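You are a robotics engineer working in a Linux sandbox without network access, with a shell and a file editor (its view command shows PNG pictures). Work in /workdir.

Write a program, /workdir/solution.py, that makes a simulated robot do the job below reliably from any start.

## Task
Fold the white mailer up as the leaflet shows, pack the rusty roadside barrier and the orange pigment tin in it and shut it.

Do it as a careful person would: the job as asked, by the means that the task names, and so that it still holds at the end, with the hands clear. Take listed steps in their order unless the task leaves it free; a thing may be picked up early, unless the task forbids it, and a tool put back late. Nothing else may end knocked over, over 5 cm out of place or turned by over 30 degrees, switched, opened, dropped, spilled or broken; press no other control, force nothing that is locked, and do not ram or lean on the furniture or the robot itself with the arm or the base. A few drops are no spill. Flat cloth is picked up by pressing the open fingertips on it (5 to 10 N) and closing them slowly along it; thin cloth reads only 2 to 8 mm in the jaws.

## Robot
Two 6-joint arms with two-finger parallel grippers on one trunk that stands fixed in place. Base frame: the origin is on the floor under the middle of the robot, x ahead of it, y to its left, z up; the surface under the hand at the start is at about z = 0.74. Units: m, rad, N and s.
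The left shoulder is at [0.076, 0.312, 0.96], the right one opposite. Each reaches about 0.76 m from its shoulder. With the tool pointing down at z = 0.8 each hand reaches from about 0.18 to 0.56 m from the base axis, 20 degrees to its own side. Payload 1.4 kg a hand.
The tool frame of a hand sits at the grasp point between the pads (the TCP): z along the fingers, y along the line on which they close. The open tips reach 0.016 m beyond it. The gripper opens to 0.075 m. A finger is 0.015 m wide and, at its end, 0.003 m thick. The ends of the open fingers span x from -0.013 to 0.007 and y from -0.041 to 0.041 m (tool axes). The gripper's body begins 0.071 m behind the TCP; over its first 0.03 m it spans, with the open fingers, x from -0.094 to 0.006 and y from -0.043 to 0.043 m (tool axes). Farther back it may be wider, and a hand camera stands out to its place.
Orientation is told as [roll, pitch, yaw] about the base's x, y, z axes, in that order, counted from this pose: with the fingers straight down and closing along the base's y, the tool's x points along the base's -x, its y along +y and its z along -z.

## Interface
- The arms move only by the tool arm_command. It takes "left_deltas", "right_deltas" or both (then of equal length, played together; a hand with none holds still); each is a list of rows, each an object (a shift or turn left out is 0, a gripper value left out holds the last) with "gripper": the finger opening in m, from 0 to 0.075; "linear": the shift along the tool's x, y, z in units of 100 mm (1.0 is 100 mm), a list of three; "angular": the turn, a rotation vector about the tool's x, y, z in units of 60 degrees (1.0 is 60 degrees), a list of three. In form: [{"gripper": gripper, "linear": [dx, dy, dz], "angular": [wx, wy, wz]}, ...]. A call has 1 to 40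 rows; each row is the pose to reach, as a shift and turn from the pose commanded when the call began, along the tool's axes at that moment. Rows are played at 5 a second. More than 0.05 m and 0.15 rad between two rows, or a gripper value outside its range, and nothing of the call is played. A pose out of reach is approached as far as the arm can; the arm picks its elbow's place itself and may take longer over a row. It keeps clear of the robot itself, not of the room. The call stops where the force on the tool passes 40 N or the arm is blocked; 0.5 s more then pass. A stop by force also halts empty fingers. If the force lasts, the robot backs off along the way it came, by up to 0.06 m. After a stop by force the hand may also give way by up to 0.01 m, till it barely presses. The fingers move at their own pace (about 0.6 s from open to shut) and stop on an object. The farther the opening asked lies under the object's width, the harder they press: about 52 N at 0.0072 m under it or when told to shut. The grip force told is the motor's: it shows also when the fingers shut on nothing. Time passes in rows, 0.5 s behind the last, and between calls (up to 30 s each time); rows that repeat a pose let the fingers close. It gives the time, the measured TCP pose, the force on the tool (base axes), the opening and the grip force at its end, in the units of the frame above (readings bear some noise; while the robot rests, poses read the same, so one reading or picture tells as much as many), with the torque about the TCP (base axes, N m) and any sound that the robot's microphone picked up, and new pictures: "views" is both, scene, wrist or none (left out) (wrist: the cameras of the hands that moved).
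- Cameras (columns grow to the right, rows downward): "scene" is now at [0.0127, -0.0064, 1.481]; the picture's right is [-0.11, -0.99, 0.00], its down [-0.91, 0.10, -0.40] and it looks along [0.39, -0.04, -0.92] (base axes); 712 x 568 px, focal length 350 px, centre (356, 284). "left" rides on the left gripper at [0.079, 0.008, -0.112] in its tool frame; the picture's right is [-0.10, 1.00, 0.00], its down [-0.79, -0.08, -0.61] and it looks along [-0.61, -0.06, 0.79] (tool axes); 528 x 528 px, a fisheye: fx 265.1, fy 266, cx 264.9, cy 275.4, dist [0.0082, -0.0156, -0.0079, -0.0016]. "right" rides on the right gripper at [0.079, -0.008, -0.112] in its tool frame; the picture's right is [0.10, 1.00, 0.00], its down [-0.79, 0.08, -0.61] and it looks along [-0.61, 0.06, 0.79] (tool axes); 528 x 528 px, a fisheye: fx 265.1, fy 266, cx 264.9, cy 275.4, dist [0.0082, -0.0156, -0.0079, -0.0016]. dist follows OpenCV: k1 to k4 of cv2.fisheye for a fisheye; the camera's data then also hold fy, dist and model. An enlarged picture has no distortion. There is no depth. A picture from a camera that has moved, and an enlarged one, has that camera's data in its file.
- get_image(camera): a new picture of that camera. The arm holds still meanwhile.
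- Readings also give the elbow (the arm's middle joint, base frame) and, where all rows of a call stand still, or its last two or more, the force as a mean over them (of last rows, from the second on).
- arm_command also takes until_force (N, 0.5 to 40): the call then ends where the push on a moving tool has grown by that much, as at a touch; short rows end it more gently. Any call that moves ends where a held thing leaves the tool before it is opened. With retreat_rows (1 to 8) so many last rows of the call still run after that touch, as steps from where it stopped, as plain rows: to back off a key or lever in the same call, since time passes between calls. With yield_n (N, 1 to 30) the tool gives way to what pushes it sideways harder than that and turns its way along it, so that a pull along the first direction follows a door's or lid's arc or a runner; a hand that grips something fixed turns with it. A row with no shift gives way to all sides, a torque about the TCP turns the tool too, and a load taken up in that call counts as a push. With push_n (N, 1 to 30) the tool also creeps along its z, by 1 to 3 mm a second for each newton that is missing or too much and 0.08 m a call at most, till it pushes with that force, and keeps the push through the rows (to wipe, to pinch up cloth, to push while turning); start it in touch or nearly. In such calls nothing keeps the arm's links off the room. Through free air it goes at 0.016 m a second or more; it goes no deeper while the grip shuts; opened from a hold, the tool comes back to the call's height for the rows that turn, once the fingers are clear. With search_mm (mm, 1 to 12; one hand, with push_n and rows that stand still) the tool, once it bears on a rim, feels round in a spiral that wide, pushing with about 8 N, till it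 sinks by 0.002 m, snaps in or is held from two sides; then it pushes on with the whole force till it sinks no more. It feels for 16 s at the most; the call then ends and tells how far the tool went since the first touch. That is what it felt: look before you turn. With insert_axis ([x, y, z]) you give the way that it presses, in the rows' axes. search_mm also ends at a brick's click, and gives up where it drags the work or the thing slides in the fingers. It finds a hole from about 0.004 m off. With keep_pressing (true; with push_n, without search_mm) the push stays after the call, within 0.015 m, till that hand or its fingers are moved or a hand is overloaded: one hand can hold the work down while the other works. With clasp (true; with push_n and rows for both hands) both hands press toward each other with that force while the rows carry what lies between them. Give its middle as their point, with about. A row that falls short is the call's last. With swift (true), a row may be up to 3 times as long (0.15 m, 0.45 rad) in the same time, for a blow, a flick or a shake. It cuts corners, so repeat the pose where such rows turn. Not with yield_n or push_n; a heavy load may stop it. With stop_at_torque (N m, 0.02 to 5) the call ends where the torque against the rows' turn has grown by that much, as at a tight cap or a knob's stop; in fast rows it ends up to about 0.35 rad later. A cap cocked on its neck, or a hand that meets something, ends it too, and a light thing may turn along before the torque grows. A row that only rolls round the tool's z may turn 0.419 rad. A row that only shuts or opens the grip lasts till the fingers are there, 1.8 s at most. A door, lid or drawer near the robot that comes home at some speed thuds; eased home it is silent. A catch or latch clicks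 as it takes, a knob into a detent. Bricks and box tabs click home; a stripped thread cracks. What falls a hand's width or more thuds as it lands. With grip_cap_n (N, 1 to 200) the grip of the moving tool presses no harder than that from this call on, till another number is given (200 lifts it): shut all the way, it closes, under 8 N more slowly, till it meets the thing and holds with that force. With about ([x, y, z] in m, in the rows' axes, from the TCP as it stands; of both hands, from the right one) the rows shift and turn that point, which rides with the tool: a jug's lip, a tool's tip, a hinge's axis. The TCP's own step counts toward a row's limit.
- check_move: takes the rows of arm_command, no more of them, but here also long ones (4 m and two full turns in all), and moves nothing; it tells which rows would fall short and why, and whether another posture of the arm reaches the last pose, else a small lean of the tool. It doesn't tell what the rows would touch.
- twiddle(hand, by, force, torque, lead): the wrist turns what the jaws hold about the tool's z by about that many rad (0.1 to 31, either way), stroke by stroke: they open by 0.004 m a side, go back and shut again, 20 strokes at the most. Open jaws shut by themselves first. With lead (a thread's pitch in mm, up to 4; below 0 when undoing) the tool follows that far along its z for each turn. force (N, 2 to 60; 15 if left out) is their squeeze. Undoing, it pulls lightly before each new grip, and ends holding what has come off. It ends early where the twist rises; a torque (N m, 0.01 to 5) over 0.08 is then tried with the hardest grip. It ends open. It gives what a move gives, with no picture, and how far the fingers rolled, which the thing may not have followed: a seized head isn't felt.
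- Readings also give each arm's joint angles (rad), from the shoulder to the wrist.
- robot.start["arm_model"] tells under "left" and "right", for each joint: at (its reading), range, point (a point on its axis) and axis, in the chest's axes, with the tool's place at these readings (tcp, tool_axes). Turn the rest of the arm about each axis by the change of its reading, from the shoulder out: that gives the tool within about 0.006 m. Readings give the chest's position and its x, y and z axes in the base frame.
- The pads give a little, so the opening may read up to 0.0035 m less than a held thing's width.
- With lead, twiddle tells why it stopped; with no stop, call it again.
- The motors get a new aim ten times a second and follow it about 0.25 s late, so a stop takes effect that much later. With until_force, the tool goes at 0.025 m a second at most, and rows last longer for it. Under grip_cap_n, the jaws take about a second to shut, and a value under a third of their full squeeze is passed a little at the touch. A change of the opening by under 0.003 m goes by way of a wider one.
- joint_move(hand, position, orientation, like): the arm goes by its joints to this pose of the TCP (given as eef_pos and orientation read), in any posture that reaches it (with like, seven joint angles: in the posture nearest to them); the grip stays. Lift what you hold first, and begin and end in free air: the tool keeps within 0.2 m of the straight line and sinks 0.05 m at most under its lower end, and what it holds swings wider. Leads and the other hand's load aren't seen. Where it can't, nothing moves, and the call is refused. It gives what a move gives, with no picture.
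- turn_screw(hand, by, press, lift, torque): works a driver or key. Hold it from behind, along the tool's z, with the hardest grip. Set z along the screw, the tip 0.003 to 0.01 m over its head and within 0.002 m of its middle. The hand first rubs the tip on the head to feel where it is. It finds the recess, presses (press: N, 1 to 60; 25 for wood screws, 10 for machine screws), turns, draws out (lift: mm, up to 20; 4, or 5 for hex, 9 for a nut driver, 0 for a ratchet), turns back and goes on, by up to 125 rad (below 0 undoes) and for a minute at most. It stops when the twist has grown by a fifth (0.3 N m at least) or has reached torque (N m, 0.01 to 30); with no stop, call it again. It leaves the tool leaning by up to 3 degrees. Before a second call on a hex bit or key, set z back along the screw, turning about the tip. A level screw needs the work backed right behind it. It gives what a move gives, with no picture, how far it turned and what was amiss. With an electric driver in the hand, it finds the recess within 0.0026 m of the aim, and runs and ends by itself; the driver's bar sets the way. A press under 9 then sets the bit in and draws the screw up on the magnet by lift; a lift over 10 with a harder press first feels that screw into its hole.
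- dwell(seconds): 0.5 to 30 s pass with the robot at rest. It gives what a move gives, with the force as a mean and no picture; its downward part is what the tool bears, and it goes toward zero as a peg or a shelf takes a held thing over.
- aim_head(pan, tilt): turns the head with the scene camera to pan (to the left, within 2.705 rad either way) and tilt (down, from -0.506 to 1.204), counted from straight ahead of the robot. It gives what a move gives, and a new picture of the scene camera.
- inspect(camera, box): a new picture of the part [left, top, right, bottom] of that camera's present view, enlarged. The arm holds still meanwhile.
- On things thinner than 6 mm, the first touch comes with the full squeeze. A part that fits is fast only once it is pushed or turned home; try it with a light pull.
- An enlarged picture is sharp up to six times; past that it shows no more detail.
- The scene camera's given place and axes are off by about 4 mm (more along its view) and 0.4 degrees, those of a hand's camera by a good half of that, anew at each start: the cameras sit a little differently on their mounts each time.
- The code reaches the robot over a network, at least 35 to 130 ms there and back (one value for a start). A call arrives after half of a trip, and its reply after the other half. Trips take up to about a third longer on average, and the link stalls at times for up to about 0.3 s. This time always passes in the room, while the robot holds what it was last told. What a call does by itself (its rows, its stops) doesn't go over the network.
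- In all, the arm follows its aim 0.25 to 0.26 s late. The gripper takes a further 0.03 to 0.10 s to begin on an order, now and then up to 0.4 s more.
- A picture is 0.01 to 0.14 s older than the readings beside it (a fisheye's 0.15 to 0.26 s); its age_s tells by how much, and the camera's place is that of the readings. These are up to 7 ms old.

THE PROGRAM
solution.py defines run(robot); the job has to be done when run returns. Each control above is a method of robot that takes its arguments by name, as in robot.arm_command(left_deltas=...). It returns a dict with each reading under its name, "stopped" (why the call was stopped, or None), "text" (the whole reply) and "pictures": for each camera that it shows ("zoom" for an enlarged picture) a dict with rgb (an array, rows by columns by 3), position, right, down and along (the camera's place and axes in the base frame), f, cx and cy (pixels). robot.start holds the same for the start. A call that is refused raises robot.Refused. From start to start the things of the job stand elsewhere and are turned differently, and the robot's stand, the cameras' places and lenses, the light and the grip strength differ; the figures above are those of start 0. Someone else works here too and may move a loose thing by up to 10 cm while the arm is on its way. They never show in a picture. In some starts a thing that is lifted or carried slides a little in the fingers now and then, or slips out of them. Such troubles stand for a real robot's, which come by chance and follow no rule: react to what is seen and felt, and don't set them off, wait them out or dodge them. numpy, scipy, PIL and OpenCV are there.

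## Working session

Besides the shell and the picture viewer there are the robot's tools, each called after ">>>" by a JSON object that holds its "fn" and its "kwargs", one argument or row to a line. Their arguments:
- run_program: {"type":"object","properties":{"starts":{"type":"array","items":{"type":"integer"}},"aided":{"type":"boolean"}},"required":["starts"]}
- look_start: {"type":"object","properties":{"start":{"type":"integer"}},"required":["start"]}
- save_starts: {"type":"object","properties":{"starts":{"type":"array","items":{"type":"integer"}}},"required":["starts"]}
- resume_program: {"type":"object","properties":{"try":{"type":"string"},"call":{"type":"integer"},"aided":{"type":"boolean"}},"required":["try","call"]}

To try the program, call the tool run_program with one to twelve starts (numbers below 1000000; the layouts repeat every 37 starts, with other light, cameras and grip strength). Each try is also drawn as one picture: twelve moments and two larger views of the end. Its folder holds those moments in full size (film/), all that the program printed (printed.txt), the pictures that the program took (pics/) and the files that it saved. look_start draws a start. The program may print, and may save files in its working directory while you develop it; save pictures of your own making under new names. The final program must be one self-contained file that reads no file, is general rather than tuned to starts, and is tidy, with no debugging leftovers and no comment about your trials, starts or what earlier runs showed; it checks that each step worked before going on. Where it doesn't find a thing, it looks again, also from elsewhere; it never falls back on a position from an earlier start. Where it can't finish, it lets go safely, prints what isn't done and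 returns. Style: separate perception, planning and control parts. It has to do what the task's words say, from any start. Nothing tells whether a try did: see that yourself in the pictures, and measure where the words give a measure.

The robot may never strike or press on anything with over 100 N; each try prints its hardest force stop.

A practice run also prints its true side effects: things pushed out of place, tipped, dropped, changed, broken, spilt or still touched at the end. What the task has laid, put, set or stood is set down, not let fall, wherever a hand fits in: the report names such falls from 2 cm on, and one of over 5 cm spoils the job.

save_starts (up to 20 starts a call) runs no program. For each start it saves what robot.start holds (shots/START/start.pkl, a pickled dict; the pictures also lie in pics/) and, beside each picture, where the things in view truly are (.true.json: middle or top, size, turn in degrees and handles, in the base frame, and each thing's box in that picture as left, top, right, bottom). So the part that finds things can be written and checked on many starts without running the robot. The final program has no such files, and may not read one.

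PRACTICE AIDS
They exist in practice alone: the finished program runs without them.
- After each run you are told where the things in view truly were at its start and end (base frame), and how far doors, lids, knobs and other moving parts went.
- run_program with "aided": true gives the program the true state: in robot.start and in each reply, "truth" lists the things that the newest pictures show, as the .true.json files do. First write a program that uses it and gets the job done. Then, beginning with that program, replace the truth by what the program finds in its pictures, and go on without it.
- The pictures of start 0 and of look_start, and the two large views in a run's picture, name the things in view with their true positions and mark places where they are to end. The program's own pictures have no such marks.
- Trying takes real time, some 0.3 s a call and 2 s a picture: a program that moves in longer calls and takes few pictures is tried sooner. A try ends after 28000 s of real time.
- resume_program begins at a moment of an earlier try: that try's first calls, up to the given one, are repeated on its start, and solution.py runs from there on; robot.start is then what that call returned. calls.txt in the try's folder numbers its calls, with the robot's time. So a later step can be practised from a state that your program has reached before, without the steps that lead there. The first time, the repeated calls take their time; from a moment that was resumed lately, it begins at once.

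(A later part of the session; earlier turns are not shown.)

```bash
cd /workdir; cat dev/core.py dev/model.py
```

```text
import copy

import numpy as np
import cv2
from scipy.optimize import least_squares
from scipy.spatial.transform import Rotation

DOWN = np.diag([-1.0, 1.0, -1.0])
UP = np.array([0.0, 0.0, 1.0])
HANDS = ("left", "right")
MM = 0.001
TABLE = 0.74
OPEN = 75.0


def unit(v):
    v = np.asarray(v, float)
    return v / np.linalg.norm(v, axis=-1, keepdims=True)


def column(v):
    return np.asarray(v, float)[..., None]


def vector(*parts):
    return np.stack(np.broadcast_arrays(*parts), -1).astype(float)


def sind(degrees):
    return np.sin(np.radians(degrees))


def cosd(degrees):
    return np.cos(np.radians(degrees))


def turned(R, v):
    return np.einsum("...ij,...j->...i", R, v)


def rot(axis, angle):
    return cv2.Rodrigues(unit(axis) * float(angle))[0]


def rotvec(R):
    return Rotation.from_matrix(R).as_rotvec()


def from_rpy(rpy):
    return Rotation.from_euler("xyz", rpy).as_matrix() @ DOWN


def to_rpy(R):
    return Rotation.from_matrix(R @ DOWN).as_euler("xyz")


def tool_frame(z, y):
    z = unit(z)
    y = unit(y - z * np.sum(y * z, -1, keepdims=True))
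    return np.stack(np.broadcast_arrays(np.cross(y, z), y, z), -1)


class Kinematics:
    """One arm in closed form. Its angles are swing, shoulder, elbow, wrist pitch, wrist yaw and roll."""

    UPPER, FORE, FORE_BEND, WRIST = 0.264, np.hypot(0.245, 0.06), np.arctan2(0.06, 0.245), 0.074
    SHOULDER = np.array([0.02, 0.96])
    TCP = np.array([0.044, 0.0, 0.1663])
    LOW = np.radians([-145, -88, 2, -88, -88, -118])
    HIGH = np.radians([145, 118, 175, 88, 88, 118])
    STIFFNESS = np.array([80.0, 80.0, 80.0, 10.0, 10.0, 10.0])
    FLEX = np.array([0.0, 0.0, 0.0, 0.012, 0.012, 0.012])
    FRICTION = np.radians([0.08, 0.42, 0.33, 0.18, 0.2, 0.22])

    def __init__(self, hand):
        self.side = 1 if hand == "left" else -1
        self.base = np.array([0.06, 0.3 * self.side, 0.0])

    def from_reading(self, angles):
        swing, shoulder, _, elbow, pitch, yaw, roll = angles
        return np.array([-self.side * swing, shoulder, elbow, pitch, self.side * (yaw - np.pi / 2), -self.side * roll])

    def forward(self, q):
        """The TCP, the tool's axes, and a point and the axis of each joint."""
        q = np.asarray(q, float)[..., None]
        swing, shoulder, elbow, pitch, yaw, roll = (q[..., i, :] for i in range(6))
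        ahead = np.concatenate([np.cos(swing), np.sin(swing), 0 * swing], -1)
        across = np.cross(UP, ahead)

        def dipped(angle):
            return ahead * np.cos(angle) - UP * np.sin(angle)
        fore = shoulder + elbow - np.pi / 2
        link, back = dipped(fore + pitch), dipped(fore + pitch - np.pi / 2)
        points = [self.base + 0 * ahead, self.base + ahead * self.SHOULDER[0] + UP * self.SHOULDER[1]]
        points.append(points[-1] + self.UPPER * dipped(shoulder - np.pi / 2))
        points.append(points[-1] + self.FORE * dipped(fore - self.FORE_BEND))
        points += [points[-1] + self.WRIST * link] * 2
        z = link * np.cos(yaw) + across * np.sin(yaw)
        x = -back * np.cos(roll) - np.cross(z, back) * np.sin(roll)
        R = np.stack([x, np.cross(z, x), z], -1)
        axes = [UP + 0 * ahead, across, across, across, back, z]
        return points[-1] + R @ self.TCP, R, np.stack(points, -2), np.stack(axes, -2)

    def inverse(self, p, R):
        """The angles for a pose, and how far (rad) they keep from the limits; below 0 it is out of reach."""
        wrist = p - R @ self.TCP - self.base
        swing = np.arctan2(wrist[..., 1], wrist[..., 0])
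        ahead = np.stack([np.cos(swing), np.sin(swing), 0 * swing], -1)
        z = R[..., 2]
        yaw = np.arcsin(np.clip(np.sum(z * np.cross(UP, ahead), -1), -1, 1))
        dip = (np.arctan2(-z[..., 2], np.sum(z * ahead, -1)) + np.pi / 2) % (2 * np.pi) - np.pi / 2
        back = ahead * np.sin(dip)[..., None] + UP * np.cos(dip)[..., None]
        roll = np.arctan2(-np.sum(np.cross(z, back) * R[..., 0], -1), -np.sum(back * R[..., 0], -1))
        out = np.hypot(wrist[..., 0], wrist[..., 1]) - self.WRIST * np.cos(dip) - self.SHOULDER[0]
        rise = wrist[..., 2] + self.WRIST * np.sin(dip) - self.SHOULDER[1]
        span = np.hypot(out, rise)
        bend = np.arccos(np.clip((span ** 2 - self.UPPER ** 2 - self.FORE ** 2) / (2 * self.UPPER * self.FORE), -1, 1))
        shoulder = np.arctan2(out, rise) - np.arctan2(self.FORE * np.sin(bend), self.UPPER + self.FORE * np.cos(bend))
        elbow = bend + self.FORE_BEND
        q = np.stack([swing, shoulder, elbow, dip - (shoulder + elbow - np.pi / 2), yaw, roll], -1)
        margin = np.minimum(q - self.LOW, self.HIGH - q).min(-1)
        return q, np.minimum(margin, (self.UPPER + self.FORE - 0.004 - span) * 6)

    def torques(self, q, point, force, moment=(0, 0, 0)):
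        """What a force at a point of the tool (tool axes, from the TCP) and a moment do to each joint."""
        p, R, points, axes = self.forward(q)
        return np.cross(axes, (p + turned(R, point))[..., None, :] - points) @ force + axes @ moment

    def sag(self, q):
        return self.FLEX * self.torques(q, np.array([-0.044, 0.0, -0.096]), -8.8 * UP)

CARD = 0.003


def arc(centre, radius, start, end, count=6):
    a = np.radians(np.linspace(start, end, count))
    return list(zip(centre[0] + radius * np.cos(a), centre[1] + radius * np.sin(a)))


def mirrored(half):
    """The whole of a line that is given on its +X side."""
    return half + [(-x, y) for x, y in half[::-1]]


class Panel:
    """A stiff piece of the blank: its crease and its cut edges, in millimetres on the flat blank."""

    def __init__(self, name, parent, pivot, outward, cuts, outline=None):
        self.name, self.parent = name, parent
        self.pivot = np.r_[pivot, 0.0] / 1000
        self.outward = np.r_[outward, 0.0]
        self.axis = np.cross(self.outward, UP)
        self.along = np.abs(self.axis) * (-1 if outward[0] and pivot[1] > 0 else 1)
        self.outline = np.array(outline or cuts[0], float) / 1000
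        self.cuts = [np.array(c, float) / 1000 for c in cuts]
        self.corner = self.outline.min(0)
        size = np.ceil((self.outline.max(0) - self.corner) * 2000).astype(int) + 1
        self.mask = np.zeros(size[::-1], np.uint8)
        cv2.fillPoly(self.mask, [np.round((self.outline - self.corner) * 2000).astype(np.int32)], 1)

    def holds(self, xy):
        i = np.round((xy - self.corner) * 2000).astype(int)
        inside = ((i >= 0) & (i < self.mask.shape[::-1])).all(-1)
        inside[inside] = self.mask[i[inside][:, 1], i[inside][:, 0]] > 0
        return inside


def blank_panels():
    """X runs along the front wall, Y toward the lid, from the middle of the floor."""
    front_edge = mirrored([(94.8, -126.9)] + arc((0, -126.9), 10.8, 0, 75, 4))
    panels = [
        Panel("floor", None, (0, 0), (1, 0), [], mirrored([(98.3, -61.5), (98.3, 61.5)])),
        Panel("front", "floor", (0, -61.5), (0, -1), [front_edge], front_edge + [(-94.8, -61.5), (94.8, -61.5)]),
        Panel("back", "floor", (0, 61.5), (0, 1), [], mirrored([(94.8, 61.5), (94.8, 126.5)])),
        Panel("lid", "back", (0, 126.5), (0, 1), [], mirrored([(87.5, 126.5), (87.5, 246.5)])),
        Panel("flap", "lid", (0, 246.5), (0, 1), [mirrored([(83.1, 248.5)] + arc((61.1, 285), 22, 0, 90))]),
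    ]
    for side, s in (("left", -1), ("right", 1)):
        def line(points, t=1):
            return [(s * x, t * y) for x, y in points]

        def both(points):
            return line(points) + line(points[::-1], -1)
        for end, t in (("front", -1), ("back", 1)):
            ear = line([(97, 65), (149.5, 65), (153.5, 69), (153.5, 109), (128.5, 122.8), (97, 124.8)], t)
            panels.append(Panel(f"{side} {end} ear", end, (s * 94.8, t * 94.5), (s, 0), [ear],
                                line([(94.8, 65)], t) + ear + line([(94.8, 125)], t)))
        inner = both([(170.1, 59), (234.7, 56.3)])
        rim = line([(171, 59), (234.7, 56.3), (234.7, 45)])
        wing = line([(89, 129.5), (104, 134.4), (120, 146.3), (133, 162), (144, 181), (144, 221.2), (89, 241)])
        panels += [
            Panel(side + " wall", "floor", (s * 98.3, 0), (s, 0),
                  [line([(99, 63.3), (163.3, 63.3)], t) for t in (1, -1)], both([(98.3, 63.3), (163.3, 63.3)])),
            Panel(side + " top", side + " wall", (s * 163.3, 0), (s, 0), [], both([(163.3, 59), (170.1, 59)])),
            Panel(side + " inner", side + " top", (s * 170.1, 0), (s, 0),
                  [rim, both([(234.7, 19)]), [(x, -y) for x, y in rim]], inner),
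            Panel(side + " wing", "lid", (s * 87.5, 185), (s, 0), [wing],
                  line([(87.5, 129)]) + wing + line([(87.5, 242)])),
        ]
    return panels


PANELS = blank_panels()
INDEX = {p.name: i for i, p in enumerate(PANELS)}


def ancestry():
    table = np.zeros((len(PANELS), len(PANELS)), bool)
    for i, p in enumerate(PANELS[1:], 1):
        table[i] = table[INDEX[p.parent]]
        table[i, i] = True
    return table


CARRIED_BY = ancestry()


class Mailer:
    """Where the floor lies and how far each crease is folded; frames take the flat blank to each panel's place."""

    def __init__(self, origin, R, angles=None):
        self.origin, self.R = np.array(origin, float), np.array(R, float)
        self.angles = np.zeros(len(PANELS)) if angles is None else np.array(angles, float)
        self.yaw = np.degrees(np.arctan2(self.R[1, 0], self.R[0, 0]))
        self.frames = [(self.R, self.origin + self.R[:, 2] * CARD / 2)]
        for p, angle in zip(PANELS[1:], self.angles[1:]):
            R, t = self.frames[INDEX[p.parent]]
            fold = rot(p.axis, angle)
            self.frames.append((R @ fold, t + R @ (p.pivot - fold @ p.pivot)))

    def __getitem__(self, name):
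        return float(np.degrees(self.angles[INDEX[name]]))

    def folded(self, changes):
        angles = self.angles.copy()
        for name, degrees in changes.items():
            angles[INDEX[name]] = np.radians(degrees)
        return Mailer(self.origin, self.R, angles)

    def laid(self, x, y, yaw):
        return Mailer([x, y, TABLE], rot(UP, np.radians(yaw)), self.angles)

    def toward(self, other, share):
        turn = cv2.Rodrigues(rotvec(other.R @ self.R.T) * share)[0]
        return Mailer(self.origin + share * (other.origin - self.origin), turn @ self.R,
                      self.angles + share * (other.angles - self.angles))

    def at(self, x, y, z=0.0):
        """The point so many millimetres from the floor's middle, in the mailer's axes."""
        return self.origin + self.way(x, y, z) * MM

    def way(self, x, y, z=0.0):
        return vector(x, y, z) @ self.R.T

    def axes(self, name):
        """A panel's directions: along its crease (with X, or Y, or down once it stands), away from it, and inside."""
        panel, R = PANELS[INDEX[name]], self.frames[INDEX[name]][0]
        return R @ panel.along, R @ panel.outward, R[:, 2]

    def on(self, name, along, out, inside=0.0):
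        """The point so many millimetres from the middle of a panel's crease, in the panel's directions."""
        R, t = self.frames[INDEX[name]]
        return t + R @ PANELS[INDEX[name]].pivot + vector(along, out, inside) @ np.array(self.axes(name)) * MM


def sprung_back(folded):
    """The angle at which a crease comes to rest after it was folded so far."""
    return max(0.0, 0.6 * (folded - 16))


def crease_moment(name, rest, angle):
    """What it takes (N m) to hold a crease that rested at one angle at another."""
    panel = PANELS[INDEX[name]]
    length = np.ptp(panel.outline @ panel.axis[:2])
    rest, strength = max(rest, 0.0), 1.7 if "wall" in name else 0.7
    return strength * length * np.clip((angle - rest) / (rest / 1.5 + 16), 0, 1)


def rim_of(mailer):
    """Points round all the panels."""
    rims = [np.linspace(p.outline, np.roll(p.outline, 1, 0), 4 if len(p.outline) < 8 else 1, endpoint=False)
            for p in PANELS]
    return np.vstack([rim.reshape(-1, 2) @ R[:, :2].T + t for rim, (R, t) in zip(rims, mailer.frames)])
```

```bash
cd /workdir; cat dev/plan.py dev/strokes.py
```

```text
def hand_balls():
    """Balls that fill the hand, in tool axes: x, y, z, radius, and the finger (-1 or 1) that each rides on."""
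    balls = []
    for depth, count in ((1.5, 2), (8, 3), (16, 3), (25, 4), (36, 4), (48, 4), (62, 5), (76, 5)):
        radius = 1.5 + depth / 8
        far = np.interp(depth, (0, 56, 71), (-5, -55, -95))
        balls += [(x, s * radius, 16 - depth, radius, s) for s in (-1, 1)
                  for x in np.linspace(7 - radius, far + 1.4 * radius, count)]
    balls += [(x, y, -86, 17, 0) for x in (-81, -57, -33, -9) for y in (-31, 0, 31)]
    balls += [(-44, 0, z, 33, 0) for z in (-115, -140)]
    balls += [(x, 0, -95 - 0.4 * x, 10, 0) for x in (15, 32, 49, 66)] + [(85, 0, -125, 21, 0)]
    return np.array(balls) * [MM, MM, MM, MM, 1]


HAND = hand_balls()
LINKS = np.array([(4, 0, 0, 36), (4, -30, 0, 38), (4, -9, 63, 40), (3, 0, 0, 48), (3, -55, 15, 45), (3, -115, 38, 48),
                  (3, -197, 34, 58), (2, 0, 0, 56), (2, -90, 0, 44)]) * [1, MM, MM, MM]
RADII = np.r_[HAND[:, 3], LINKS[:, 3]]
FINGERS = np.r_[HAND[:, 4] != 0, np.zeros(len(LINKS), bool)]
TIPS = FINGERS * np.where(np.r_[HAND[:, 2], LINKS[:, 3]] > 0.005, 1.0, 0.004)
PALM = np.r_[(HAND[:, 2] > -0.11) & (HAND[:, 4] == 0), np.zeros(len(LINKS))] * 0.016
SLACK = np.where(FINGERS, 0.006, 0.016)


def arm_balls(kin, q, opening):
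    p, R, points, axes = kin.forward(q)
    local = HAND[:, :3] + HAND[:, 4:] * [0, opening * MM / 2, 0]
    end = LINKS[:, 0].astype(int)
    along = unit(points[..., end, :] - points[..., end - 1, :])
    links = points[..., end, :] + along * LINKS[:, 1:2] + np.cross(along, axes[..., 1:2, :]) * LINKS[:, 2:3]
    return np.concatenate([p[..., None, :] + local @ np.swapaxes(R, -1, -2), links], -2)


def panel_fields():
    """For each panel the distance to its outline on a millimetre grid round its middle."""
    grid = np.stack(np.meshgrid(np.arange(-160, 161), np.arange(-160, 161), indexing="ij"), -1) * MM
    middles = np.array([np.r_[(p.outline.min(0) + p.outline.max(0)) / 2, 0] for p in PANELS])
    fields = [cv2.distanceTransform((~p.holds(grid + m[:2])).astype(np.uint8), cv2.DIST_L2, 5) * MM
              for p, m in zip(PANELS, middles)]
    return middles, np.array(fields)


MIDDLES, FIELDS = panel_fields()


def card_gaps(mailer, points):
    """The distance of each point from each panel."""
    R, t = (np.array(v) for v in zip(*mailer.frames))
    local = (points @ R - (np.einsum("pi,pij->pj", t, R) + MIDDLES)[:, None]).astype(np.float32)
    i = np.clip(local[..., :2] * 1000 + 160.5, 0, 320).astype(np.int32)
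    aside = FIELDS[np.arange(len(PANELS))[:, None], i[..., 0], i[..., 1]]
    return np.hypot(aside, np.maximum(np.abs(local[..., 2]) - CARD / 2, 0))


class Block:
    """A box, turned by the yaw and leaning along its length."""

    def __init__(self, centre, size, yaw=0.0, lean=0.0):
        self.centre, self.half, self.yaw = np.array(centre, float), np.array(size, float) / 2, yaw
        self.R = rot(UP, yaw) @ rot((0, 1, 0), lean)

    def gaps(self, points):
        beyond = np.abs((points - self.centre) @ self.R) - self.half
        return np.linalg.norm(np.maximum(beyond, 0), axis=-1) + np.minimum(beyond.max(-1), 0)


TRUNK = [Block((0.045, 0, 0.66), (0.23, 0.82, 0.46)), Block((0, 0, 1.2), (0.14, 0.14, 0.7)),
         Block((0.06, 0.3, 0.93), (0.13, 0.13, 0.16)), Block((0.06, -0.3, 0.93), (0.13, 0.13, 0.16))]


class Step:
    """A point of the tool (tip: mm, tool axes) at a place, the mailer's state, and the push and the moment given there."""

    def __init__(self, place, R, tip, opening, mailer, touch=(), push=(0, 0, 0), speed=0.05, moment=(0, 0, 0)):
        self.R, self.tip, self.opening, self.mailer = R, np.asarray(tip, float) * MM, opening, mailer
        self.p = place - turned(R, self.tip)
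        self.touch, self.push, self.speed = touch, np.asarray(push, float), speed
        self.moment = np.asarray(moment, float)


class Room:
    """What the hands must keep clear of."""

    def __init__(self):
        self.blocks = {}
        self.near, self.far, self.right, self.left = 0.0, 1.0, -1.0, 1.0

    def on_table(self, points):
        """How far within the table's edges these points lie."""
        x, y = points[..., 0], points[..., 1]
        return np.minimum(np.minimum(x - self.near, self.far - x), np.minimum(y - self.right, self.left - y))

    def mailer_gaps(self, mailer, poses):
        """How far the mailer, laid at each (x, y, yaw), keeps from other things and from falling off the table."""
        rim = (rim_of(mailer) - mailer.origin) @ mailer.R
        points = np.vstack([rim, [0, 0.02, 0]])
        x, y, yaw = np.moveaxis(poses[..., None, :], -1, 0)
        c, s = cosd(yaw), sind(yaw)
        points = vector(x + c * points[:, 0] - s * points[:, 1], y + s * points[:, 0] + c * points[:, 1],
                        TABLE + points[:, 2])
        gap = self.on_table(points[..., -1, :]) - 0.045
        for block in self.blocks.values():
            gap = np.minimum(gap, block.gaps(points).min(-1))
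        return gap

    def gaps(self, balls, mailer, touch=(), others=None):
        """How far each ball keeps from everything, in units of its slack."""
        gap = balls[..., 2] - TABLE + np.where(FINGERS & ("table" in touch), 1.0, 0.0)
        if "footing" in touch:
            gap = np.minimum(gap, np.where(TIPS > 0.5, self.on_table(balls) - 0.003, 1.0))
        for name, block in self.blocks.items():
            gap = np.minimum(gap, block.gaps(balls) + np.where(FINGERS & (name in touch), 1.0, 0.0))
        for block in TRUNK:
            gap[..., :-3] = np.minimum(gap[..., :-3], block.gaps(balls[..., :-3, :]))
        if mailer is not None:
            card = card_gaps(mailer, balls.reshape(-1, 3)).reshape((-1,) + balls.shape[:-1])
            card[[INDEX[name] for name in touch if name in INDEX]] += FINGERS
            card[[INDEX[name[:-5]] for name in touch if name.endswith(" face")]] += TIPS
            card[[INDEX[name[:-1]] for name in touch if name.endswith("!")]] += PALM
            gap = np.minimum(gap, card.min(0))
        if others is not None:
            centres, radii, flat = (v.astype(np.float32) for v in (*others, balls.reshape(-1, 3)))
            apart = np.sum(flat ** 2, 1)[:, None] + np.sum(centres ** 2, 1) - 2 * flat @ centres.T
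            gap = np.minimum(gap, (np.sqrt(np.maximum(apart, 0)) - radii - 0.008).min(1).reshape(gap.shape))
        return (gap - RADII) / SLACK


def steps_of(stroke):
    return [step for part in stroke.values() for step in part]


class Planner:
    def __init__(self, room):
        self.room = room
        self.kin = {hand: Kinematics(hand) for hand in HANDS}
        self.random = np.random.default_rng(0)

    def swept(self, hand, steps):
        """The balls of an arm all along its steps, as an obstacle for the other arm."""
        kin = self.kin[hand]
        keep = ~FINGERS | (np.arange(len(RADII)) % 3 == 0)
        balls = [arm_balls(kin, kin.inverse(s.p, s.R)[0], s.opening)[keep] for s in steps]
        balls, radii = np.concatenate(balls), np.tile(RADII[keep], len(steps))
        distinct = np.unique(np.round(np.c_[balls, radii] / 0.014), axis=0, return_index=True)[1]
        return balls[distinct], radii[distinct]

    def judge(self, hand, steps, cost, others, shortlist):
        """Adds what the joint limits and the gaps cost; only the most hopeful few are checked for gaps."""
        kin, count = self.kin[hand], len(cost)
        p = np.stack([np.broadcast_to(s.p, (count, 3)) for s in steps])
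        R = np.stack([np.broadcast_to(s.R, (count, 3, 3)) for s in steps])
        q, margin = kin.inverse(p, R)
        leap = np.abs(np.diff(q, axis=0)).max((0, 2)) > 1.5 if len(steps) > 1 else False
        margin = np.where(leap, -1.0, margin.min(0))
        cost = cost + 10 * np.maximum(1 - margin / 0.2, 0) ** 2 + 100 * (margin < 0.01)
        order = np.argsort(cost)[:shortlist]
        gap = np.min([self.room.gaps(arm_balls(kin, q[i, order], s.opening), s.mailer, s.touch,
                                     None if i and np.array_equal(q[i], q[i - 1]) else others)
                      for i, s in enumerate(steps)], 0)
        crowding = np.maximum(1 - gap, 0) ** 2
        return order, cost[order] + 10 * crowding.max(1) + 10 * crowding.mean(1) + 100 * (gap.min(1) < 0)

    def choose(self, hand, build, ranges, others=None, rounds=5):
        """The best values for build(**values); a range is (low, high) or (low, high, liked, how far off costs 1).

        Gives the cost and the values. From a cost of 100 on, the stroke can't be done.
        """
        low, high, liked, leeway = np.array([(*r, 0, np.inf)[:4] for r in ranges.values()], float).T
        values = self.random.uniform(low, high, (600, len(low)))
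        for i in range(rounds):
            cost = np.sum(((values - liked) / leeway) ** 2, 1)
            steps = steps_of(build(**dict(zip(ranges, values.T))))
            order, cost = self.judge(hand, steps, cost, others, 40 if i else 150)
            best = values[order[np.argsort(cost)[:5]]]
            mutants = best[self.random.integers(0, 5, 35)] + self.random.normal(size=(35, len(low))) * (
                high - low) * 0.15 * 0.6 ** i
            values = np.vstack([best, np.clip(mutants, low, high)])
        return cost.min(), dict(zip(ranges, best[0]))

    def route(self, hand, start, goal, opening, mailer, others):
        """Joint angles to pass through on a free way from start to goal, or None."""
        kin = self.kin[hand]

        def gaps(q):
            return self.room.gaps(arm_balls(kin, q, opening), mailer, (), others).min(-1)

        def free(way):
            for a, b in zip(way[:-1], way[1:]):
                q = np.linspace(a, b, int(np.abs(b - a).max() / 0.035) + 2)
                need = np.minimum(0.8, np.minimum(*(g - 0.2 + np.abs(q - end).max(1) * 10 for g, end in ends)))
                if (gaps(q) < need).any():
                    return False
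            return True
        ends = [(gaps(q), q) for q in (start, goal)]
        if free([start, goal]):
            return [goal]
        for count, scatter in ((1, 0.2), (2, 0.2), (1, 0.5), (2, 0.4), (2, 0.7)):
            share = self.random.uniform(0, 1, (300, 1, 1)) if count == 1 else np.array([[[0.05], [0.95]]])
            vias = start + share * (goal - start) + self.random.normal(size=(300, count, 6)) * scatter
            vias = np.clip(vias, kin.LOW + 0.1, kin.HIGH - 0.1)
            vias = vias[(gaps(vias) > 1.5).all(1) & (vias[..., 2] > 0.6).all(1)]
            ways = [np.vstack([start, via, goal]) for via in vias]
            ways.sort(key=lambda way: np.linalg.norm(np.diff(way, axis=0) * [2, 2, 2, 1, 1, 0.5], axis=1).sum())
            for way in ways[:50]:
                if free(way):
                    return list(way[1:])
        return None

    def slide_way(self, mailer, goal):
        """Poses (x, y, yaw) by which the mailer gets to the goal clear of all else, or None."""
        start = np.r_[mailer.origin[:2], mailer.yaw]
        turn = (goal[2] - start[2] + 180) % 360 - 180
        ends = vector(*goal[:2], start[2] + turn - np.sign(turn) * 360 * (np.arange(400) % 4 == 3))
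        shares = np.linspace(0, 1, 25)[1:, None, None]
        bulges = self.random.normal(size=(2, 400, 3)) * [0.07, 0.12, 20] * np.linspace(0, 1, 400)[:, None]
        ways = start + shares * (ends - start) + np.sin(np.pi * shares) * (bulges[0] + (2 * shares - 1) * bulges[1])
        gap = self.room.mailer_gaps(mailer, ways)
        cost = np.linalg.norm(np.diff(ways, axis=0) * [1, 1, 0.003], axis=2).sum(0)
        cost += 0.3 * np.mean(np.maximum(1 - gap / 0.03, 0) ** 2, 0)
        cost += np.mean(np.maximum(np.abs(ways[..., 0] - 0.38) - 0.06, 0), 0) * 5
        cost += 100 * (gap.min(0) < min(0.004, self.room.mailer_gaps(mailer, start) - 0.002))
        return ways[:, cost.argmin()] if cost.min() < 100 else None

    def places(self, mailer, liked, count=16):
        """Poses (x, y, yaw) at which the mailer lies clear of all else, from the nearest to the liked one on."""
        astray = self.random.normal(size=(800, 3)) * np.linspace(0, 2.5, 800)[:, None]
        astray = astray[np.argsort(np.linalg.norm(astray, axis=1))]
        poses = liked + astray * [0.025, 0.05, 14]
        chosen = []
        for i in np.flatnonzero(self.room.mailer_gaps(mailer, poses) > 0.015):
            if all(np.linalg.norm(astray[i] - astray[k]) > 0.9 for k in chosen):
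                chosen.append(i)
        return poses[chosen[:count]]

    def lookouts(self, hand, mailer, count):
        """Postures, as unlike as may be, from which the hand's camera sees the mailer well."""
        kin, n = self.kin[hand], 6000
        p = mailer.origin + self.random.uniform((-0.2, -0.25, 0.09), (0.1, 0.25, 0.17), (n, 3))
        R = leaning(mailer, *self.random.uniform((-45, -45, -180), (45, 45, 180), (n, 3)).T)
        q, margin = kin.inverse(p, R)
        camera, sight = p + R @ [0.08, 0, -0.11], R @ [-0.45, 0, 0.89]
        aside = np.linalg.norm(camera + sight * (TABLE - camera[:, 2:]) / sight[:, 2:] - mailer.at(0, 40), axis=1)
        q = q[np.argsort(aside + (margin < 0.15) + (sight[:, 2] > -0.5))[:min(300, np.sum(margin > 0.15) // 4)]]
        q = q[self.room.gaps(arm_balls(kin, q, OPEN), mailer).min(1) > 2.5]
        chosen = [q[0]]
        while len(chosen) < count:
            apart = np.linalg.norm((q[:, None] - chosen) * [2, 2, 2, 1.5, 1.5, 0.7], axis=2)
            chosen.append(q[apart.min(1).argmax()])
        return chosen[:1] + sorted(chosen[1:], key=lambda posture: posture[5])


TIP = (1, 0, 16)
FLIP = (-1, 1)
LENGTHS = {"front": 65.4, "inner": 64.6, "wing": 56.5, "flap": 60.5, "ear": 58.7, "lid": 150.0}


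def between(states, step=12.0):
    """These states of the mailer with others between, no more than so many degrees or millimetres apart."""
    way = [states[0]]
    for a, b in zip(states[:-1], states[1:]):
        change = max(np.degrees(np.abs(b.angles - a.angles).sum() + np.linalg.norm(rotvec(b.R @ a.R.T))),
                     np.linalg.norm(b.origin - a.origin) / MM / 2)
        count = max(1, int(np.ceil(change / step)))
        way += [a.toward(b, (i + 1) / count) for i in range(count)]
    return way


def flat_on(mailer, name, pitch, flip, lean=0.0):
    """Tool axes with the pads flat on a panel folded farther by the lean, pointing at its crease but for the pitch."""
    along, out, inside = mailer.axes(name)
    c, s = column(cosd(lean)), column(sind(lean))
    out, inside = c * out + s * inside, c * inside - s * out
    return tool_frame(column(sind(pitch)) * along - column(cosd(pitch)) * out, column(np.sign(flip)) * inside)


def drawn_back(step, distances, opening, mailer=None, touch=None):
    return [Step(step.p - step.R[..., 2] * d * MM, step.R, (0, 0, 0), opening, mailer or step.mailer,
                 step.touch if touch is None else touch) for d in distances]


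def lowest_corner(R):
    return 1 + 5 * np.clip(-R[..., 2, 0] / 0.15, -1, 1)


def pinch_stroke(mailer, name, turn, along, pitch, flip, held=None, gap=2.5, press=26.0):
    """Pinches a panel that lies low between its edge and its crease, and tips it up about the inner fingertip."""
    parent, rest = PANELS[INDEX[name]].parent, mailer[name]
    flat = mailer.folded({name: 0})
    touch = ("table", "footing", name, parent, PANELS[INDEX[parent]].parent or parent)
    edge = LENGTHS[name.split()[-1]] * cosd(rest)
    gap = max(gap, (OPEN - edge) / 2 - 2)

    def step(lean, height, opening, state, push=0.0, share=1.0, speed=0.05):
        R = flat_on(mailer.folded({name: 90 + lean}), name, pitch, flip)
        inner = edge + gap - OPEN if opening == OPEN else edge - opening
        place = flat.on(name, along, inner + (1 - share) * opening / 2, height + 1.5)
        return Step(place, R, vector(lowest_corner(R), share * np.sign(flip) * opening / 2, 16), opening, state,
                    touch, -push * UP, speed)
    tips = [step(lean, 0, held or OPEN - 2 * gap, mailer.folded({name: rest + lean}), press,
                 speed=0.003 if 0 < lean < 3 and rest < 5 else 0.03)
            for lean in (-2, *np.linspace(2, turn, 5))]
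    after = mailer.folded({name: sprung_back(rest + turn)})
    return {"hover": [step(-3, 30 + 65 * sind(rest), OPEN, mailer), step(-3, 8, OPEN, mailer)],
            "land": [step(-3, 0, OPEN, mailer, speed=0.02), step(-3, -1, OPEN, mailer, press, 0.45, 0.03)],
            "tip": tips,
            "leave": [step(turn, 1, OPEN, after), step(turn / 2, 15, OPEN, after, speed=0.1),
                      step(-3, 30 + 65 * sind(after[name]), OPEN, after, speed=0.1)]}


def turning_force(state, crease, rest, place):
    """The push at this place that holds a crease at its angle."""
    _, out, inside = state.axes(crease)
    way = np.cross(np.cross(out, inside), np.mean(np.reshape(place, (-1, 3)), 0) - state.on(crease, 0, 0))
    return way / (way @ way) * crease_moment(crease, rest, state[crease])


def grip_stroke(rest, states, name, along, out, pitch, flip, press=0.0, touch=(), lever=None, bearing=None):
    """Takes a raised panel between the pads, leads it through these states and lets go in the last.

    While a crease turns, the hand presses down with so many newtons, at the grip or at the bearing (X, Y).
    The lever is a crease that is turned by a push rather than by the pads' hold.
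    """
    touch = (name, *touch)

    def step(state, force=0.0, aside=0.0):
        place = state.on(name, along, out, aside)
        push = turning_force(state, lever, rest[lever], place) if lever and force else 0
        return Step(place, flat_on(state, name, pitch, flip), TIP, 0, state, touch, push - force * UP,
                    moment=np.cross(state.at(*bearing) - place, -force * UP) if bearing else (0, 0, 0))
    span = LENGTHS[name.split()[-1]]
    corners = rest.on(name, np.array([-25, 25, 0]), np.array([span, span, 30]))
    astray = (corners - states[0].on(name, 0, 0)) @ states[0].axes(name)[2] / MM
    forces = [0.0] + [press * np.any(a.angles != b.angles) for a, b in zip(states[:-2], states[1:])] + [0.0]
    return {"reach": drawn_back(step(states[0], aside=(astray.min() + astray.max()) / 2), (55, 35, 15, 0),
                                min(np.ptp(astray) + 28, OPEN), rest),
            "lead": [step(state, force) for state, force in zip(states, forces)],
            "leave": drawn_back(step(states[-1]), (0, 25, 50), 32)}


def flatten_stroke(mailer, name, along, out, pitch, flip, start=72, end=178):
    """Leads a wall upright in a grip, presses it on down with the outer fingertip and lets it come back."""
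    rest, after = mailer[name], sprung_back(end)

    def step(angle, rested):
        state, slant = mailer.folded({name: angle}), angle - 88
        opening = 3 + (LENGTHS[name] + 8 - np.min(out)) * sind(slant)
        R = flat_on(mailer.folded({name: 88}), name, pitch * (1 - slant / 180), flip)
        place = state.on(name, along, out, -1.5)
        push = turning_force(state, name, rested, place)
        if rested == rest:
            push = push + state.axes(name)[2] * np.interp(angle, (88, 100, 140, 170), (0, 2.5, 3.5, 13))
        return Step(place, R, vector(1, -np.sign(flip) * opening / 2, 16), opening, state,
                    (name, "floor", "table"), push)
    up = grip_stroke(mailer, [mailer.folded({name: a}) for a in (start, 88)], name, along, out, pitch, flip)
    ease = [step(a, after) for a in np.linspace(end, after, 5)[1:]]
    return {"reach": up["reach"], "lead": up["lead"], "press": [step(a, rest) for a in np.linspace(88, end, 7)[1:]],
            "ease": ease, "leave": drawn_back(ease[-1], (0, 25, 55), 36)}


def leaning(mailer, lean_x, lean_y, roll):
    """Tool axes with the hand leaning toward the mailer's X and Y, and the jaws turned from its X."""
    z = -mailer.way(np.tan(np.radians(lean_x)), np.tan(np.radians(lean_y)), 1.0)
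    return tool_frame(z, mailer.way(cosd(roll), sind(roll)))


def pin_stroke(states, x, y, lean_x, lean_y, roll, press=20.0):
    """Presses the floor to the table with shut fingertips while the mailer goes through these states."""
    R = leaning(states[0], lean_x, lean_y, roll)
    flat = [name for name in ("floor", "back", "left wall", "right wall") if all(s[name] < 5 for s in states)]

    def step(state, height, push=0.0, speed=0.08):
        return Step(state.at(x, y, 3 + height), R, vector(lowest_corner(R), 0, 16), 0, state, ("table", *flat),
                    -push * UP, speed)
    return {"hover": drawn_back(step(states[0], 8), (60, 25, 0), 0),
            "land": [step(states[0], 0, 0, 0.02), step(states[0], -1, press, 0.03)],
            "stay": [step(state, -1, press) for state in states[1:]],
            "leave": drawn_back(step(states[-1], 5), (0, 25, 60), 0)}


def roll_stroke(mailer, side, along, pitch, tilt=45.0, seat=15.0, out=40.0, press=27.0):
    """Pushes a side wall up and its inner wall over with one fingertip, while the other comes to back the wall.

    Then the hand slides down till its body bears on the roll, whose tabs go home at a light squeeze.
    """
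    wall, top, roll = (f"{side} {part}" for part in ("wall", "top", "inner"))
    touch = wall, top, roll, side + " front ear", side + " back ear"
    inward, flip = mailer.folded({wall: 90}).axes(wall)[2], 1 if side == "right" else -1

    def step(raised, rolled, lean, opening, push=(0, 0)):
        over = max(rolled - 140, 0) * 2.25
        state = mailer.folded({wall: raised, top: over, roll: rolled - over})
        R = flat_on(state, wall, pitch, flip, 90 - lean - raised)
        return Step(state.on(roll, along, out, -1.5), R, vector(5, flip * opening / 2, 16), opening, state,
                    touch, push[0] * inward - push[1] * UP, 0.05)
    low, rest = mailer[wall], mailer[roll]
    home = mailer.folded({wall: 90, top: 90, roll: 90})

    def seated(height, force=0.0, opening=12):
        return Step(home.on(wall, seat - 63.5, 66.5 + height, 3.2), flat_on(home, wall, 46.5, flip), (3, 0, -71),
                    opening, home, (*touch, "floor", "table", *(name + "!" for name in (*touch, "front"))),
                    -force * UP, 0.03)
    return {"reach": drawn_back(step(low, rest, tilt, 68), (45, 28, 12, 0), 68),
            "over": [step(0.6 * low + 32, rest + 4, tilt, 68, (2, 0)), step(80, rest + 10, tilt, 62, (3, 0.5)),
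                     step(88, 92, 0.75 * tilt, 51, (3, 1.5)), step(88, 110, 0.35 * tilt, 42, (2, 3)),
                     step(88, 128, 0, 35, (1.5, 3.5))],
            "home": [step(89, total, 0, opening, (1.5, 4)) for total, opening in ((145, 27), (162, 19), (175, 12))],
            "seat": [seated(14, 3), seated(3, 4), seated(2, press / 2), seated(0, press)],
            "leave": [seated(height, opening=26) for height in (8, 40, 85)]}
```

```bash
cd /workdir; cat dev/moves.py dev/ctrl.py dev/work.py
```

```text
class Move:
    """A stroke whose free values are yet to be chosen; build takes the mailer and those values."""

    def __init__(self, what, build, hands=HANDS, **ranges):
        self.what, self.build, self.hands, self.ranges = what, build, hands, ranges


class Plan:
    """A move with its hand and its values; called with the mailer, it gives the stroke."""

    def __init__(self, move, hand, cost, values):
        self.move, self.hand, self.cost, self.values = move, hand, cost, values

    def __call__(self, mailer, **more):
        return self.move.build(mailer, **self.values, **more)


def through(mailer, changes):
    """The mailer's states as these changes, of creases or of its pose, are made one after the other."""
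    states = [mailer]
    for change in changes:
        states.append(states[-1].folded(change) if isinstance(change, dict) else states[-1].laid(*change))
    return between(states[1:], 15)


SPOTS = {"front": (-80, 80), "inner": (-40, 40, 0, 60), "ear": (-4, 14, 5, 8)}
GRIPS = {"front": dict(along=(-75, 75, 0, 150), out=(22, 35), pitch=(-45, 45, 0, 40)),
         "inner": dict(along=(-45, 45, 0, 60), out=(25, 38), pitch=(-45, 45, 0, 40)),
         "ear": dict(along=(-12, 16), out=(18, 38), pitch=(-55, 125))}


def pinch_move(name, hands=HANDS):
    def build(mailer, along, **values):
        beside_notch = np.sign(along) * (24 + 0.7 * np.abs(along)) if name == "front" else along
        return pinch_stroke(mailer, name, 48, beside_notch, **values)
    return Move(f"the edge of the {name}", build, hands, along=SPOTS[name.split()[-1]], pitch=(-35, 35, 0, 12), flip=FLIP)


def bend_move(name, changes, press=3.0, hands=HANDS, touch=(), lever=None, **ranges):
    def build(mailer, **values):
        return grip_stroke(mailer, through(mailer, changes), name, press=press, touch=touch, lever=lever, **values)
    return Move("the " + name, build, hands, **{**GRIPS[name.split()[-1]], **ranges}, flip=FLIP)


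def back_ear_move(side):
    ear = side + " back ear"
    return bend_move(ear, [{ear: 60}, {ear: 154}, {ear: 95}], out=(20, 32), pitch=(-55, 55, 0, 45))


def back_wall_move(side, angle):
    ear = side + " back ear"
    return bend_move(ear, [{ear: 88}, {"back": angle}, {"back": sprung_back(angle) + 3}], 6.0, lever="back")


def front_ear_move(side):
    ear = side + " front ear"

    def build(mailer, **values):
        changes = [{ear: mailer[ear], "front": 88}, {ear: 160}, {ear: 90}, {"front": 90}]
        return grip_stroke(mailer, through(mailer, changes), ear, press=4.0, bearing=(0, -61.5), **values)
    return Move("the " + ear, build, along=(-8, 6), out=(28, 42), pitch=(55, 125, 90, 25), flip=FLIP)


def side_move(side):
    wall, inner = side + " wall", side + " inner"
    return bend_move(inner, [{inner: 60}, {inner: 106}, {wall: 25, inner: 80}, {wall: 66, inner: 50},
                             {wall: 32, inner: 52}], 1.0, [side], lever=wall)


def flatten_move(hand):
    return Move("the front wall", lambda mailer, **values: flatten_stroke(mailer, "front", **values), [hand],
                along=(-70, 70, 0, 60), out=(44, 48), pitch=(-30, 30, 0, 15), flip=FLIP)


def roll_move(side):
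    return Move(f"the {side} roll", lambda mailer, **values: roll_stroke(mailer, side, **values), [side],
                along=(-30, 20), pitch=(0, 50), tilt=(30, 50, 45, 8))


def pin_move(hand, states=(), x=(-20, 62)):
    side = 1 if hand == "right" else -1
    return Move("the floor", lambda mailer, x, **values: pin_stroke([mailer, *states], side * x, **values), [hand],
                x=x, y=(-25, 50), lean_x=(-35, 35, 0, 20), lean_y=(-35, 35, 0, 20), roll=(-180, 180))


def side_pin_move(hand, states=()):
    return pin_move(hand, states, (110, 152))


def prop_move(hand, states=()):
    """Holds the back wall upright, and the mailer to the table, by a back ear."""
    ear = hand + " back ear"

    def build(mailer, **values):
        upright = through(mailer, [{ear: 88}, {"back": 93}])
        stroke = grip_stroke(mailer, upright + upright[-1:], ear, press=6.0, lever="back", bearing=(0, 61.5), **values)
        stroke["lead"].pop()
        held = stroke["lead"][-1]
        stroke["stay"] = [Step(held.p + turned(held.R, held.tip), held.R, TIP, 0, state, held.touch, held.push - 2 * UP,
                               moment=held.moment)
                          for state in (held.mailer, *states)]
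        return stroke
    return Move("the " + ear, build, [hand], along=(-5, 18), out=(25, 42), pitch=(20, 80, 60, 25), flip=FLIP)


def slide_move(mailer, name, way):
    """Slides the mailer by a raised panel; the front wall is stood up on the way."""
    held = max(mailer[name], 62)
    changes = [{name: held}, {name: max(held, 90)}, *way[:-1:3], way[-1], {name: max(mailer[name], 54)}]
    return bend_move(name, changes, **({"pitch": (-55, 125)} if "ear" in name else {}))


class Arm:
    """What is known of one arm: its errors, its last command and the true angles that this aims at."""

    def __init__(self, hand, reading):
        self.hand, self.kin = hand, Kinematics(hand)
        self.offsets = np.zeros(6)
        self.trim, self.drag, self.torque, self.shift = np.zeros(6), np.zeros(6), np.zeros(6), np.zeros(3)
        self.read(reading)
        self.aim, self.target, self.opening, self.adrift = self.pose, self.angles(), min(self.width, OPEN), True

    def read(self, reading):
        self.pose = np.array(reading[self.hand + "_eef_pos"]), from_rpy(reading[self.hand + "_orientation"])
        self.measured = self.kin.inverse(*self.pose)[0]
        self.width = reading[self.hand + "_grip_width"] / MM
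        self.force = np.array(reading[self.hand + "_force"])

    def reoffset(self, offsets):
        self.target, self.offsets = self.target + offsets - self.offsets, offsets

    def angles(self):
        return self.measured + self.offsets + self.kin.sag(self.measured) - self.kin.FLEX * self.torque

    def place(self, tip=(0, 0, 0)):
        p, R = self.kin.forward(self.angles())[:2]
        return p + self.shift + R @ tip * MM

    def command(self, q, torque):
        """The pose to ask for, so that the soft joints come to rest at q under this load."""
        self.drag = np.clip(self.drag + (q - self.target) / 0.002, -1, 1)
        self.target, self.torque = q, torque
        give = torque * (1 / self.kin.STIFFNESS + self.kin.FLEX) + self.kin.FRICTION * self.drag + self.trim
        return self.kin.forward(q - self.offsets - self.kin.sag(q - self.offsets) + give)[:2]

    def goal(self, step):
        """The angles and the torques for a step; a push is eased where the wrist would lag too far behind its aim."""
        q = self.kin.inverse(step.p - self.shift, step.R)[0]
        torque = self.kin.torques(q, step.tip, step.push, step.moment)
        lag = np.linalg.norm(torque / self.kin.STIFFNESS @ self.kin.forward(q)[3])
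        return q, torque / max(1.0, lag / 0.375), step.opening, step.speed


class Hands:
    """Plays steps on the arms."""

    def __init__(self, robot):
        self.robot, self.reply, self.clicks = robot, robot.start, 0
        self.arms = {hand: Arm(hand, robot.start) for hand in HANDS}

    def __getitem__(self, hand):
        return self.arms[hand]

    def play(self, rows, **options):
        """Rows are (position, axes, opening) for each hand. Tells whether all of them ran."""
        for first in range(0, len(next(iter(rows.values()))), 40):
            for hand, poses in rows.items():
                p0, R0 = self[hand].aim
                options[hand + "_deltas"] = [
                    {"gripper": float(opening * MM), "linear": (R0.T @ (p - p0) * 10).tolist(),
                     "angular": (rotvec(R0.T @ R) * 3 / np.pi).tolist()} for p, R, opening in poses[first:first + 40]]
            self.reply = self.robot.arm_command(**options)
            self.clicks += self.reply["text"].count("click")
            for arm in self.arms.values():
                arm.read(self.reply)
            for hand, poses in rows.items():
                *self[hand].aim, self[hand].opening = poses[first:first + 40][-1]
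            if self.reply["stopped"] or "out of reach" in self.reply["text"]:
                for hand in rows:
                    arm = self[hand]
                    arm.torque = np.zeros(6)
                    arm.aim, arm.target, arm.adrift = arm.pose, arm.angles(), True
                return False
        return True

    def run(self, goals, **options):
        """Goals are (angles, torques, opening, speed), as many for each hand."""
        rows = {hand: [] for hand in goals}
        for legs in zip(*goals.values()):
            count = 1
            for hand, (q, torque, _, speed) in zip(goals, legs):
                arm = self[hand]
                ends = np.array([arm.target + arm.torque / arm.kin.STIFFNESS, q + torque / arm.kin.STIFFNESS])
                p, R = arm.kin.forward(np.linspace(*ends, 9))[:2]
                shift = 8 * np.linalg.norm(np.diff(p, axis=0), axis=1).max()
                turn = 8 * np.linalg.norm(rotvec(R[1:] @ R[:-1].transpose(0, 2, 1)), axis=1).max()
                count = max(count, int(np.ceil(max(shift / (0.2 * speed), turn / min(0.1, 2 * speed)))))
            for hand, (q, torque, opening, _) in zip(goals, legs):
                arm = self[hand]
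                for qi, ti in zip(np.linspace(arm.target, q, count + 1)[1:],
                                  np.linspace(arm.torque, torque, count + 1)[1:]):
                    rows[hand].append((*arm.command(qi, ti), opening))
        return self.play(rows, **options)

    def follow(self, hand, steps, **options):
        return self.run({hand: [self[hand].goal(step) for step in steps]}, **options)

    def travel(self, hand, way, opening):
        """Goes through free air by these joint angles."""
        arm = self[hand]
        arm.trim = np.zeros(6)
        done = self.run({hand: [(q, np.zeros(6), opening, 0.16) for q in way + way[-1:]]})
        if done and (arm.adrift or np.abs(arm.angles() - arm.target).max() > 0.03):
            arm.aim, arm.adrift = arm.kin.forward(arm.measured + arm.kin.FRICTION * arm.drag)[:2], False
            arm.target = arm.angles()
            done = self.run({hand: [(way[-1], np.zeros(6), opening, 0.16)]})
        return done

    def settle(self, hand, within=0.001):
        """Works off what the joints' friction leaves of the last move in free air."""
        arm = self[hand]
        for _ in range(3):
            miss = arm.target - arm.angles()
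            if np.linalg.norm(arm.kin.forward(arm.target)[0] + arm.shift - arm.place()) < within:
                break
            off = np.abs(miss) > 0.0012
            arm.trim = arm.trim + 0.8 * np.clip(miss, -0.02, 0.02) * off
            arm.drag = np.where(off, np.clip(arm.drag + 1.2 * np.sign(miss), -1, 1), arm.drag)
            self.play({hand: [(*arm.command(arm.target, arm.torque), arm.opening)]})

    def anchor(self, hand, step):
        """Takes a hand that has made contact to be where this step has it."""
        arm = self[hand]
        arm.shift = arm.shift + step.p + step.R @ step.tip - arm.place(step.tip / MM)

    def squeeze(self, hand, opening, force=200):
        """Moves the fingers alone and gives the width that they come to."""
        self.play({hand: [(*self[hand].aim, opening)] * 2}, grip_cap_n=force)
        return self[hand].width


class Stuck(Exception):
    """A step can't be done."""


class Astray(Exception):
    """Things aren't as a stroke took them to be."""


def other(hand):
    return HANDS[1 - HANDS.index(hand)]


class Workplace:
    """What the robot knows of the table, and its ways to look and to get about."""

    def __init__(self, robot):
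        self.hands, self.room = Hands(robot), Room()
        self.eyes, self.planner = Eyes(robot, self.hands), Planner(self.room)
        self.mailer = self.wood = self.holding = None
        self.unsure = {}

    def obstacle(self, hand):
        """The other arm as it stands."""
        arm = self.hands[other(hand)]
        return arm_balls(arm.kin, arm.angles(), arm.width), RADII

    def go(self, hand, q, opening):
        arm = self.hands[hand]
        way = self.planner.route(hand, arm.target, q, max(opening, arm.width), self.mailer, self.obstacle(hand))
        if way is None or not self.hands.travel(hand, way, opening):
            raise Stuck(f"the {hand} hand finds no free way")

    def go_to(self, hand, step):
        self.hands[hand].shift = np.zeros(3)
        self.go(hand, self.hands[hand].goal(step)[0], step.opening)

    def park(self, hand):
        kin = self.hands[hand].kin
        q = kin.inverse(np.array([0.17, 0.55 * kin.side, 1.0]), rot(UP, 0.9 * kin.side) @ DOWN)[0]
        if np.abs(q - self.hands[hand].target).max() > 0.2:
            self.go(hand, q, OPEN)

    def survey(self):
        """Finds the table, the blank, the leaflet and the goods with the arms out of the way."""
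        for hand in HANDS:
            self.park(hand)
        for pan, tilt in ((0.0, 1.15), (0.3, 1.1), (-0.3, 1.1)):
            view = self.eyes.scene(pan, tilt)
            top = Overhead(view, (0.1, -0.6), (0.95, 0.75), 0.005)
            self.wood = wood_colour(top)
            found = [] if self.wood is None else find_mailer(view, self.wood, Mailer([0.4, 0.15, TABLE], np.eye(3)))
            if found:
                self.mailer = found[0]
                break
        else:
            raise Stuck("the flat mailer isn't to be seen")
        room = self.room
        table = room.near, room.far, room.right, room.left = find_table(top, self.wood)
        room.far = max(room.far, room.near + 0.55)
        leaflet = find_leaflet(top, self.wood, table, covered_by(self.mailer, view, top, 0.02))
        room.blocks["next table"] = Block((0.6, room.right - 0.33, TABLE), (0.8, 0.6, 0.18))
        room.blocks["leaflet"] = leaflet or leaflet_at(room.near + 0.33, room.right + 0.48, 0.0, 0.5)
        room.blocks.update(find_goods(view, self.wood, table, self.mailer))

    def calibrate(self):
        """Learns the errors of both arms and all cameras from the outline of the flat blank."""
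        sights, mounts = [], {}
        for hand in HANDS:
            measured = []
            for q in self.planner.lookouts(hand, self.mailer, 6):
                self.go(hand, q, OPEN)
                view, read = self.eyes.raw(hand)
                measured += [e for e in [self.eyes.learn_mount(hand, view, read)] if e is not None]
                mounts[hand] = np.median(measured, 0) if measured else np.zeros(3)
                sight = self.eyes.sight(hand, view, read, self.mailer)
                if sight is not None:
                    sights.append(sight)
                    self.mailer = self.eyes.calibrate(sights, self.mailer, {h: mounts.get(h, np.zeros(3)) for h in HANDS})
            self.park(hand)
        self.eyes.calibrate_head(self.mailer)
        return sights

    def look(self, hand=None, unsure=None, scene=True, rival=None):
        """Brings the mailer's state up to date, and the place of the hand that looks.

        unsure gives the angles between which some creases may be; a rival is another state with its own such angles.
        """
        views = [self.eyes.wrist(hand)] if hand else []
        hub = views[0].hub if hand else None
        if scene:
            views.append(self.eyes.close_up(rim_of(self.mailer)))
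        self.unsure.update(unsure or {})
        fits = []
        for state, angles in [(self.mailer, self.unsure)] + ([rival] if rival else []):
            copies = [copy.copy(view) for view in views]
            fits.append((*self.eyes.track(state, copies, angles), copies))
        mailer, agreed, expected, views = max(fits, key=lambda fit: fit[1].sum() - 0.5 * fit[2].sum())
        if agreed.sum() < 0.5 * expected.sum():
            raise Astray
        self.mailer, self.unsure = mailer, {}
        if hand:
            self.hands[hand].shift = views[0].hub - hub
        return views, agreed, expected

    def withdraw(self, hand):
        """Opens a hand a little and draws it back and up."""
        arm = self.hands[hand]
        p, R = arm.kin.forward(arm.angles())[:2]
        if self.room.gaps(arm_balls(arm.kin, arm.angles(), arm.width), self.mailer).min() < 3:
            way = [Step(p + shift, R, (0, 0, 0), min(arm.width + 14, OPEN), None)
                   for shift in (0 * UP, -0.03 * R[:, 2], -0.05 * R[:, 2] + 0.05 * UP)]
            arm.shift = np.zeros(3)
            self.hands.follow(hand, [step for step in way if arm.kin.inverse(step.p, R)[1] > 0] or way[:1])

    def find_again(self):
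        """Takes the hands away and looks for the mailer all over the table."""
        self.holding = None
        for hand in HANDS:
            self.withdraw(hand)
        for hand in sorted(HANDS, key=lambda hand: -self.hands[hand].place()[2]):
            self.park(hand)
        for pan, tilt in ((0.0, 1.15), (0.3, 1.1), (-0.3, 1.1), (0.0, 1.15)):
            view, best = self.eyes.scene(pan, tilt), (0.55, None)
            unsure = {**{name: (self.mailer[name] - 20, self.mailer[name] + 20) for name in INDEX
                         if self.mailer[name] > 10 and name != "floor"}, **self.unsure}
            for guess in find_mailer(view, self.wood, self.mailer, 3):
                mailer, agreed, expected = self.eyes.track(guess, [self.eyes.close_up(rim_of(guess))], unsure, LOOSE)
                best = max(best, (agreed.sum() / max(expected.sum(), 50), mailer), key=lambda pair: pair[0])
                if best[0] > 0.75:
                    break
            if best[1] is not None:
                self.mailer, self.unsure = best[1], {}
                return
        raise Stuck("the mailer isn't to be seen")

    def plan(self, *moves, mailer=None, beside=None, rounds=5):
        """The best plan for any of these moves; from a cost of 100 on it can't be done."""
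        mailer, best = mailer or self.mailer, None
        for move in moves:
            for hand in move.hands:
                if (self.holding and self.holding[0] == hand) or (best and best.cost < 2):
                    continue
                others = self.obstacle(hand) if self.holding else beside
                cost, values = self.planner.choose(hand, lambda **v: move.build(mailer, **v), move.ranges, others, rounds)
                if best is None or cost < best.cost:
                    best = Plan(move, hand, cost, values)
        return best

    def approach(self, plan):
        """Goes to where a stroke begins and gives the stroke as it fits what the hand sees from there."""
        if plan.cost >= 100:
            raise Stuck(f"no hand can get at {plan.move.what}")
        if not self.holding:
            self.park(other(plan.hand))
        self.go_to(plan.hand, steps_of(plan(self.mailer))[0])
        planned = self.mailer
        self.look(plan.hand, scene=False)
        if np.linalg.norm(self.mailer.at(0, -100) - planned.at(0, -100)) > 0.02:
            raise Astray
        return plan(self.mailer)
```

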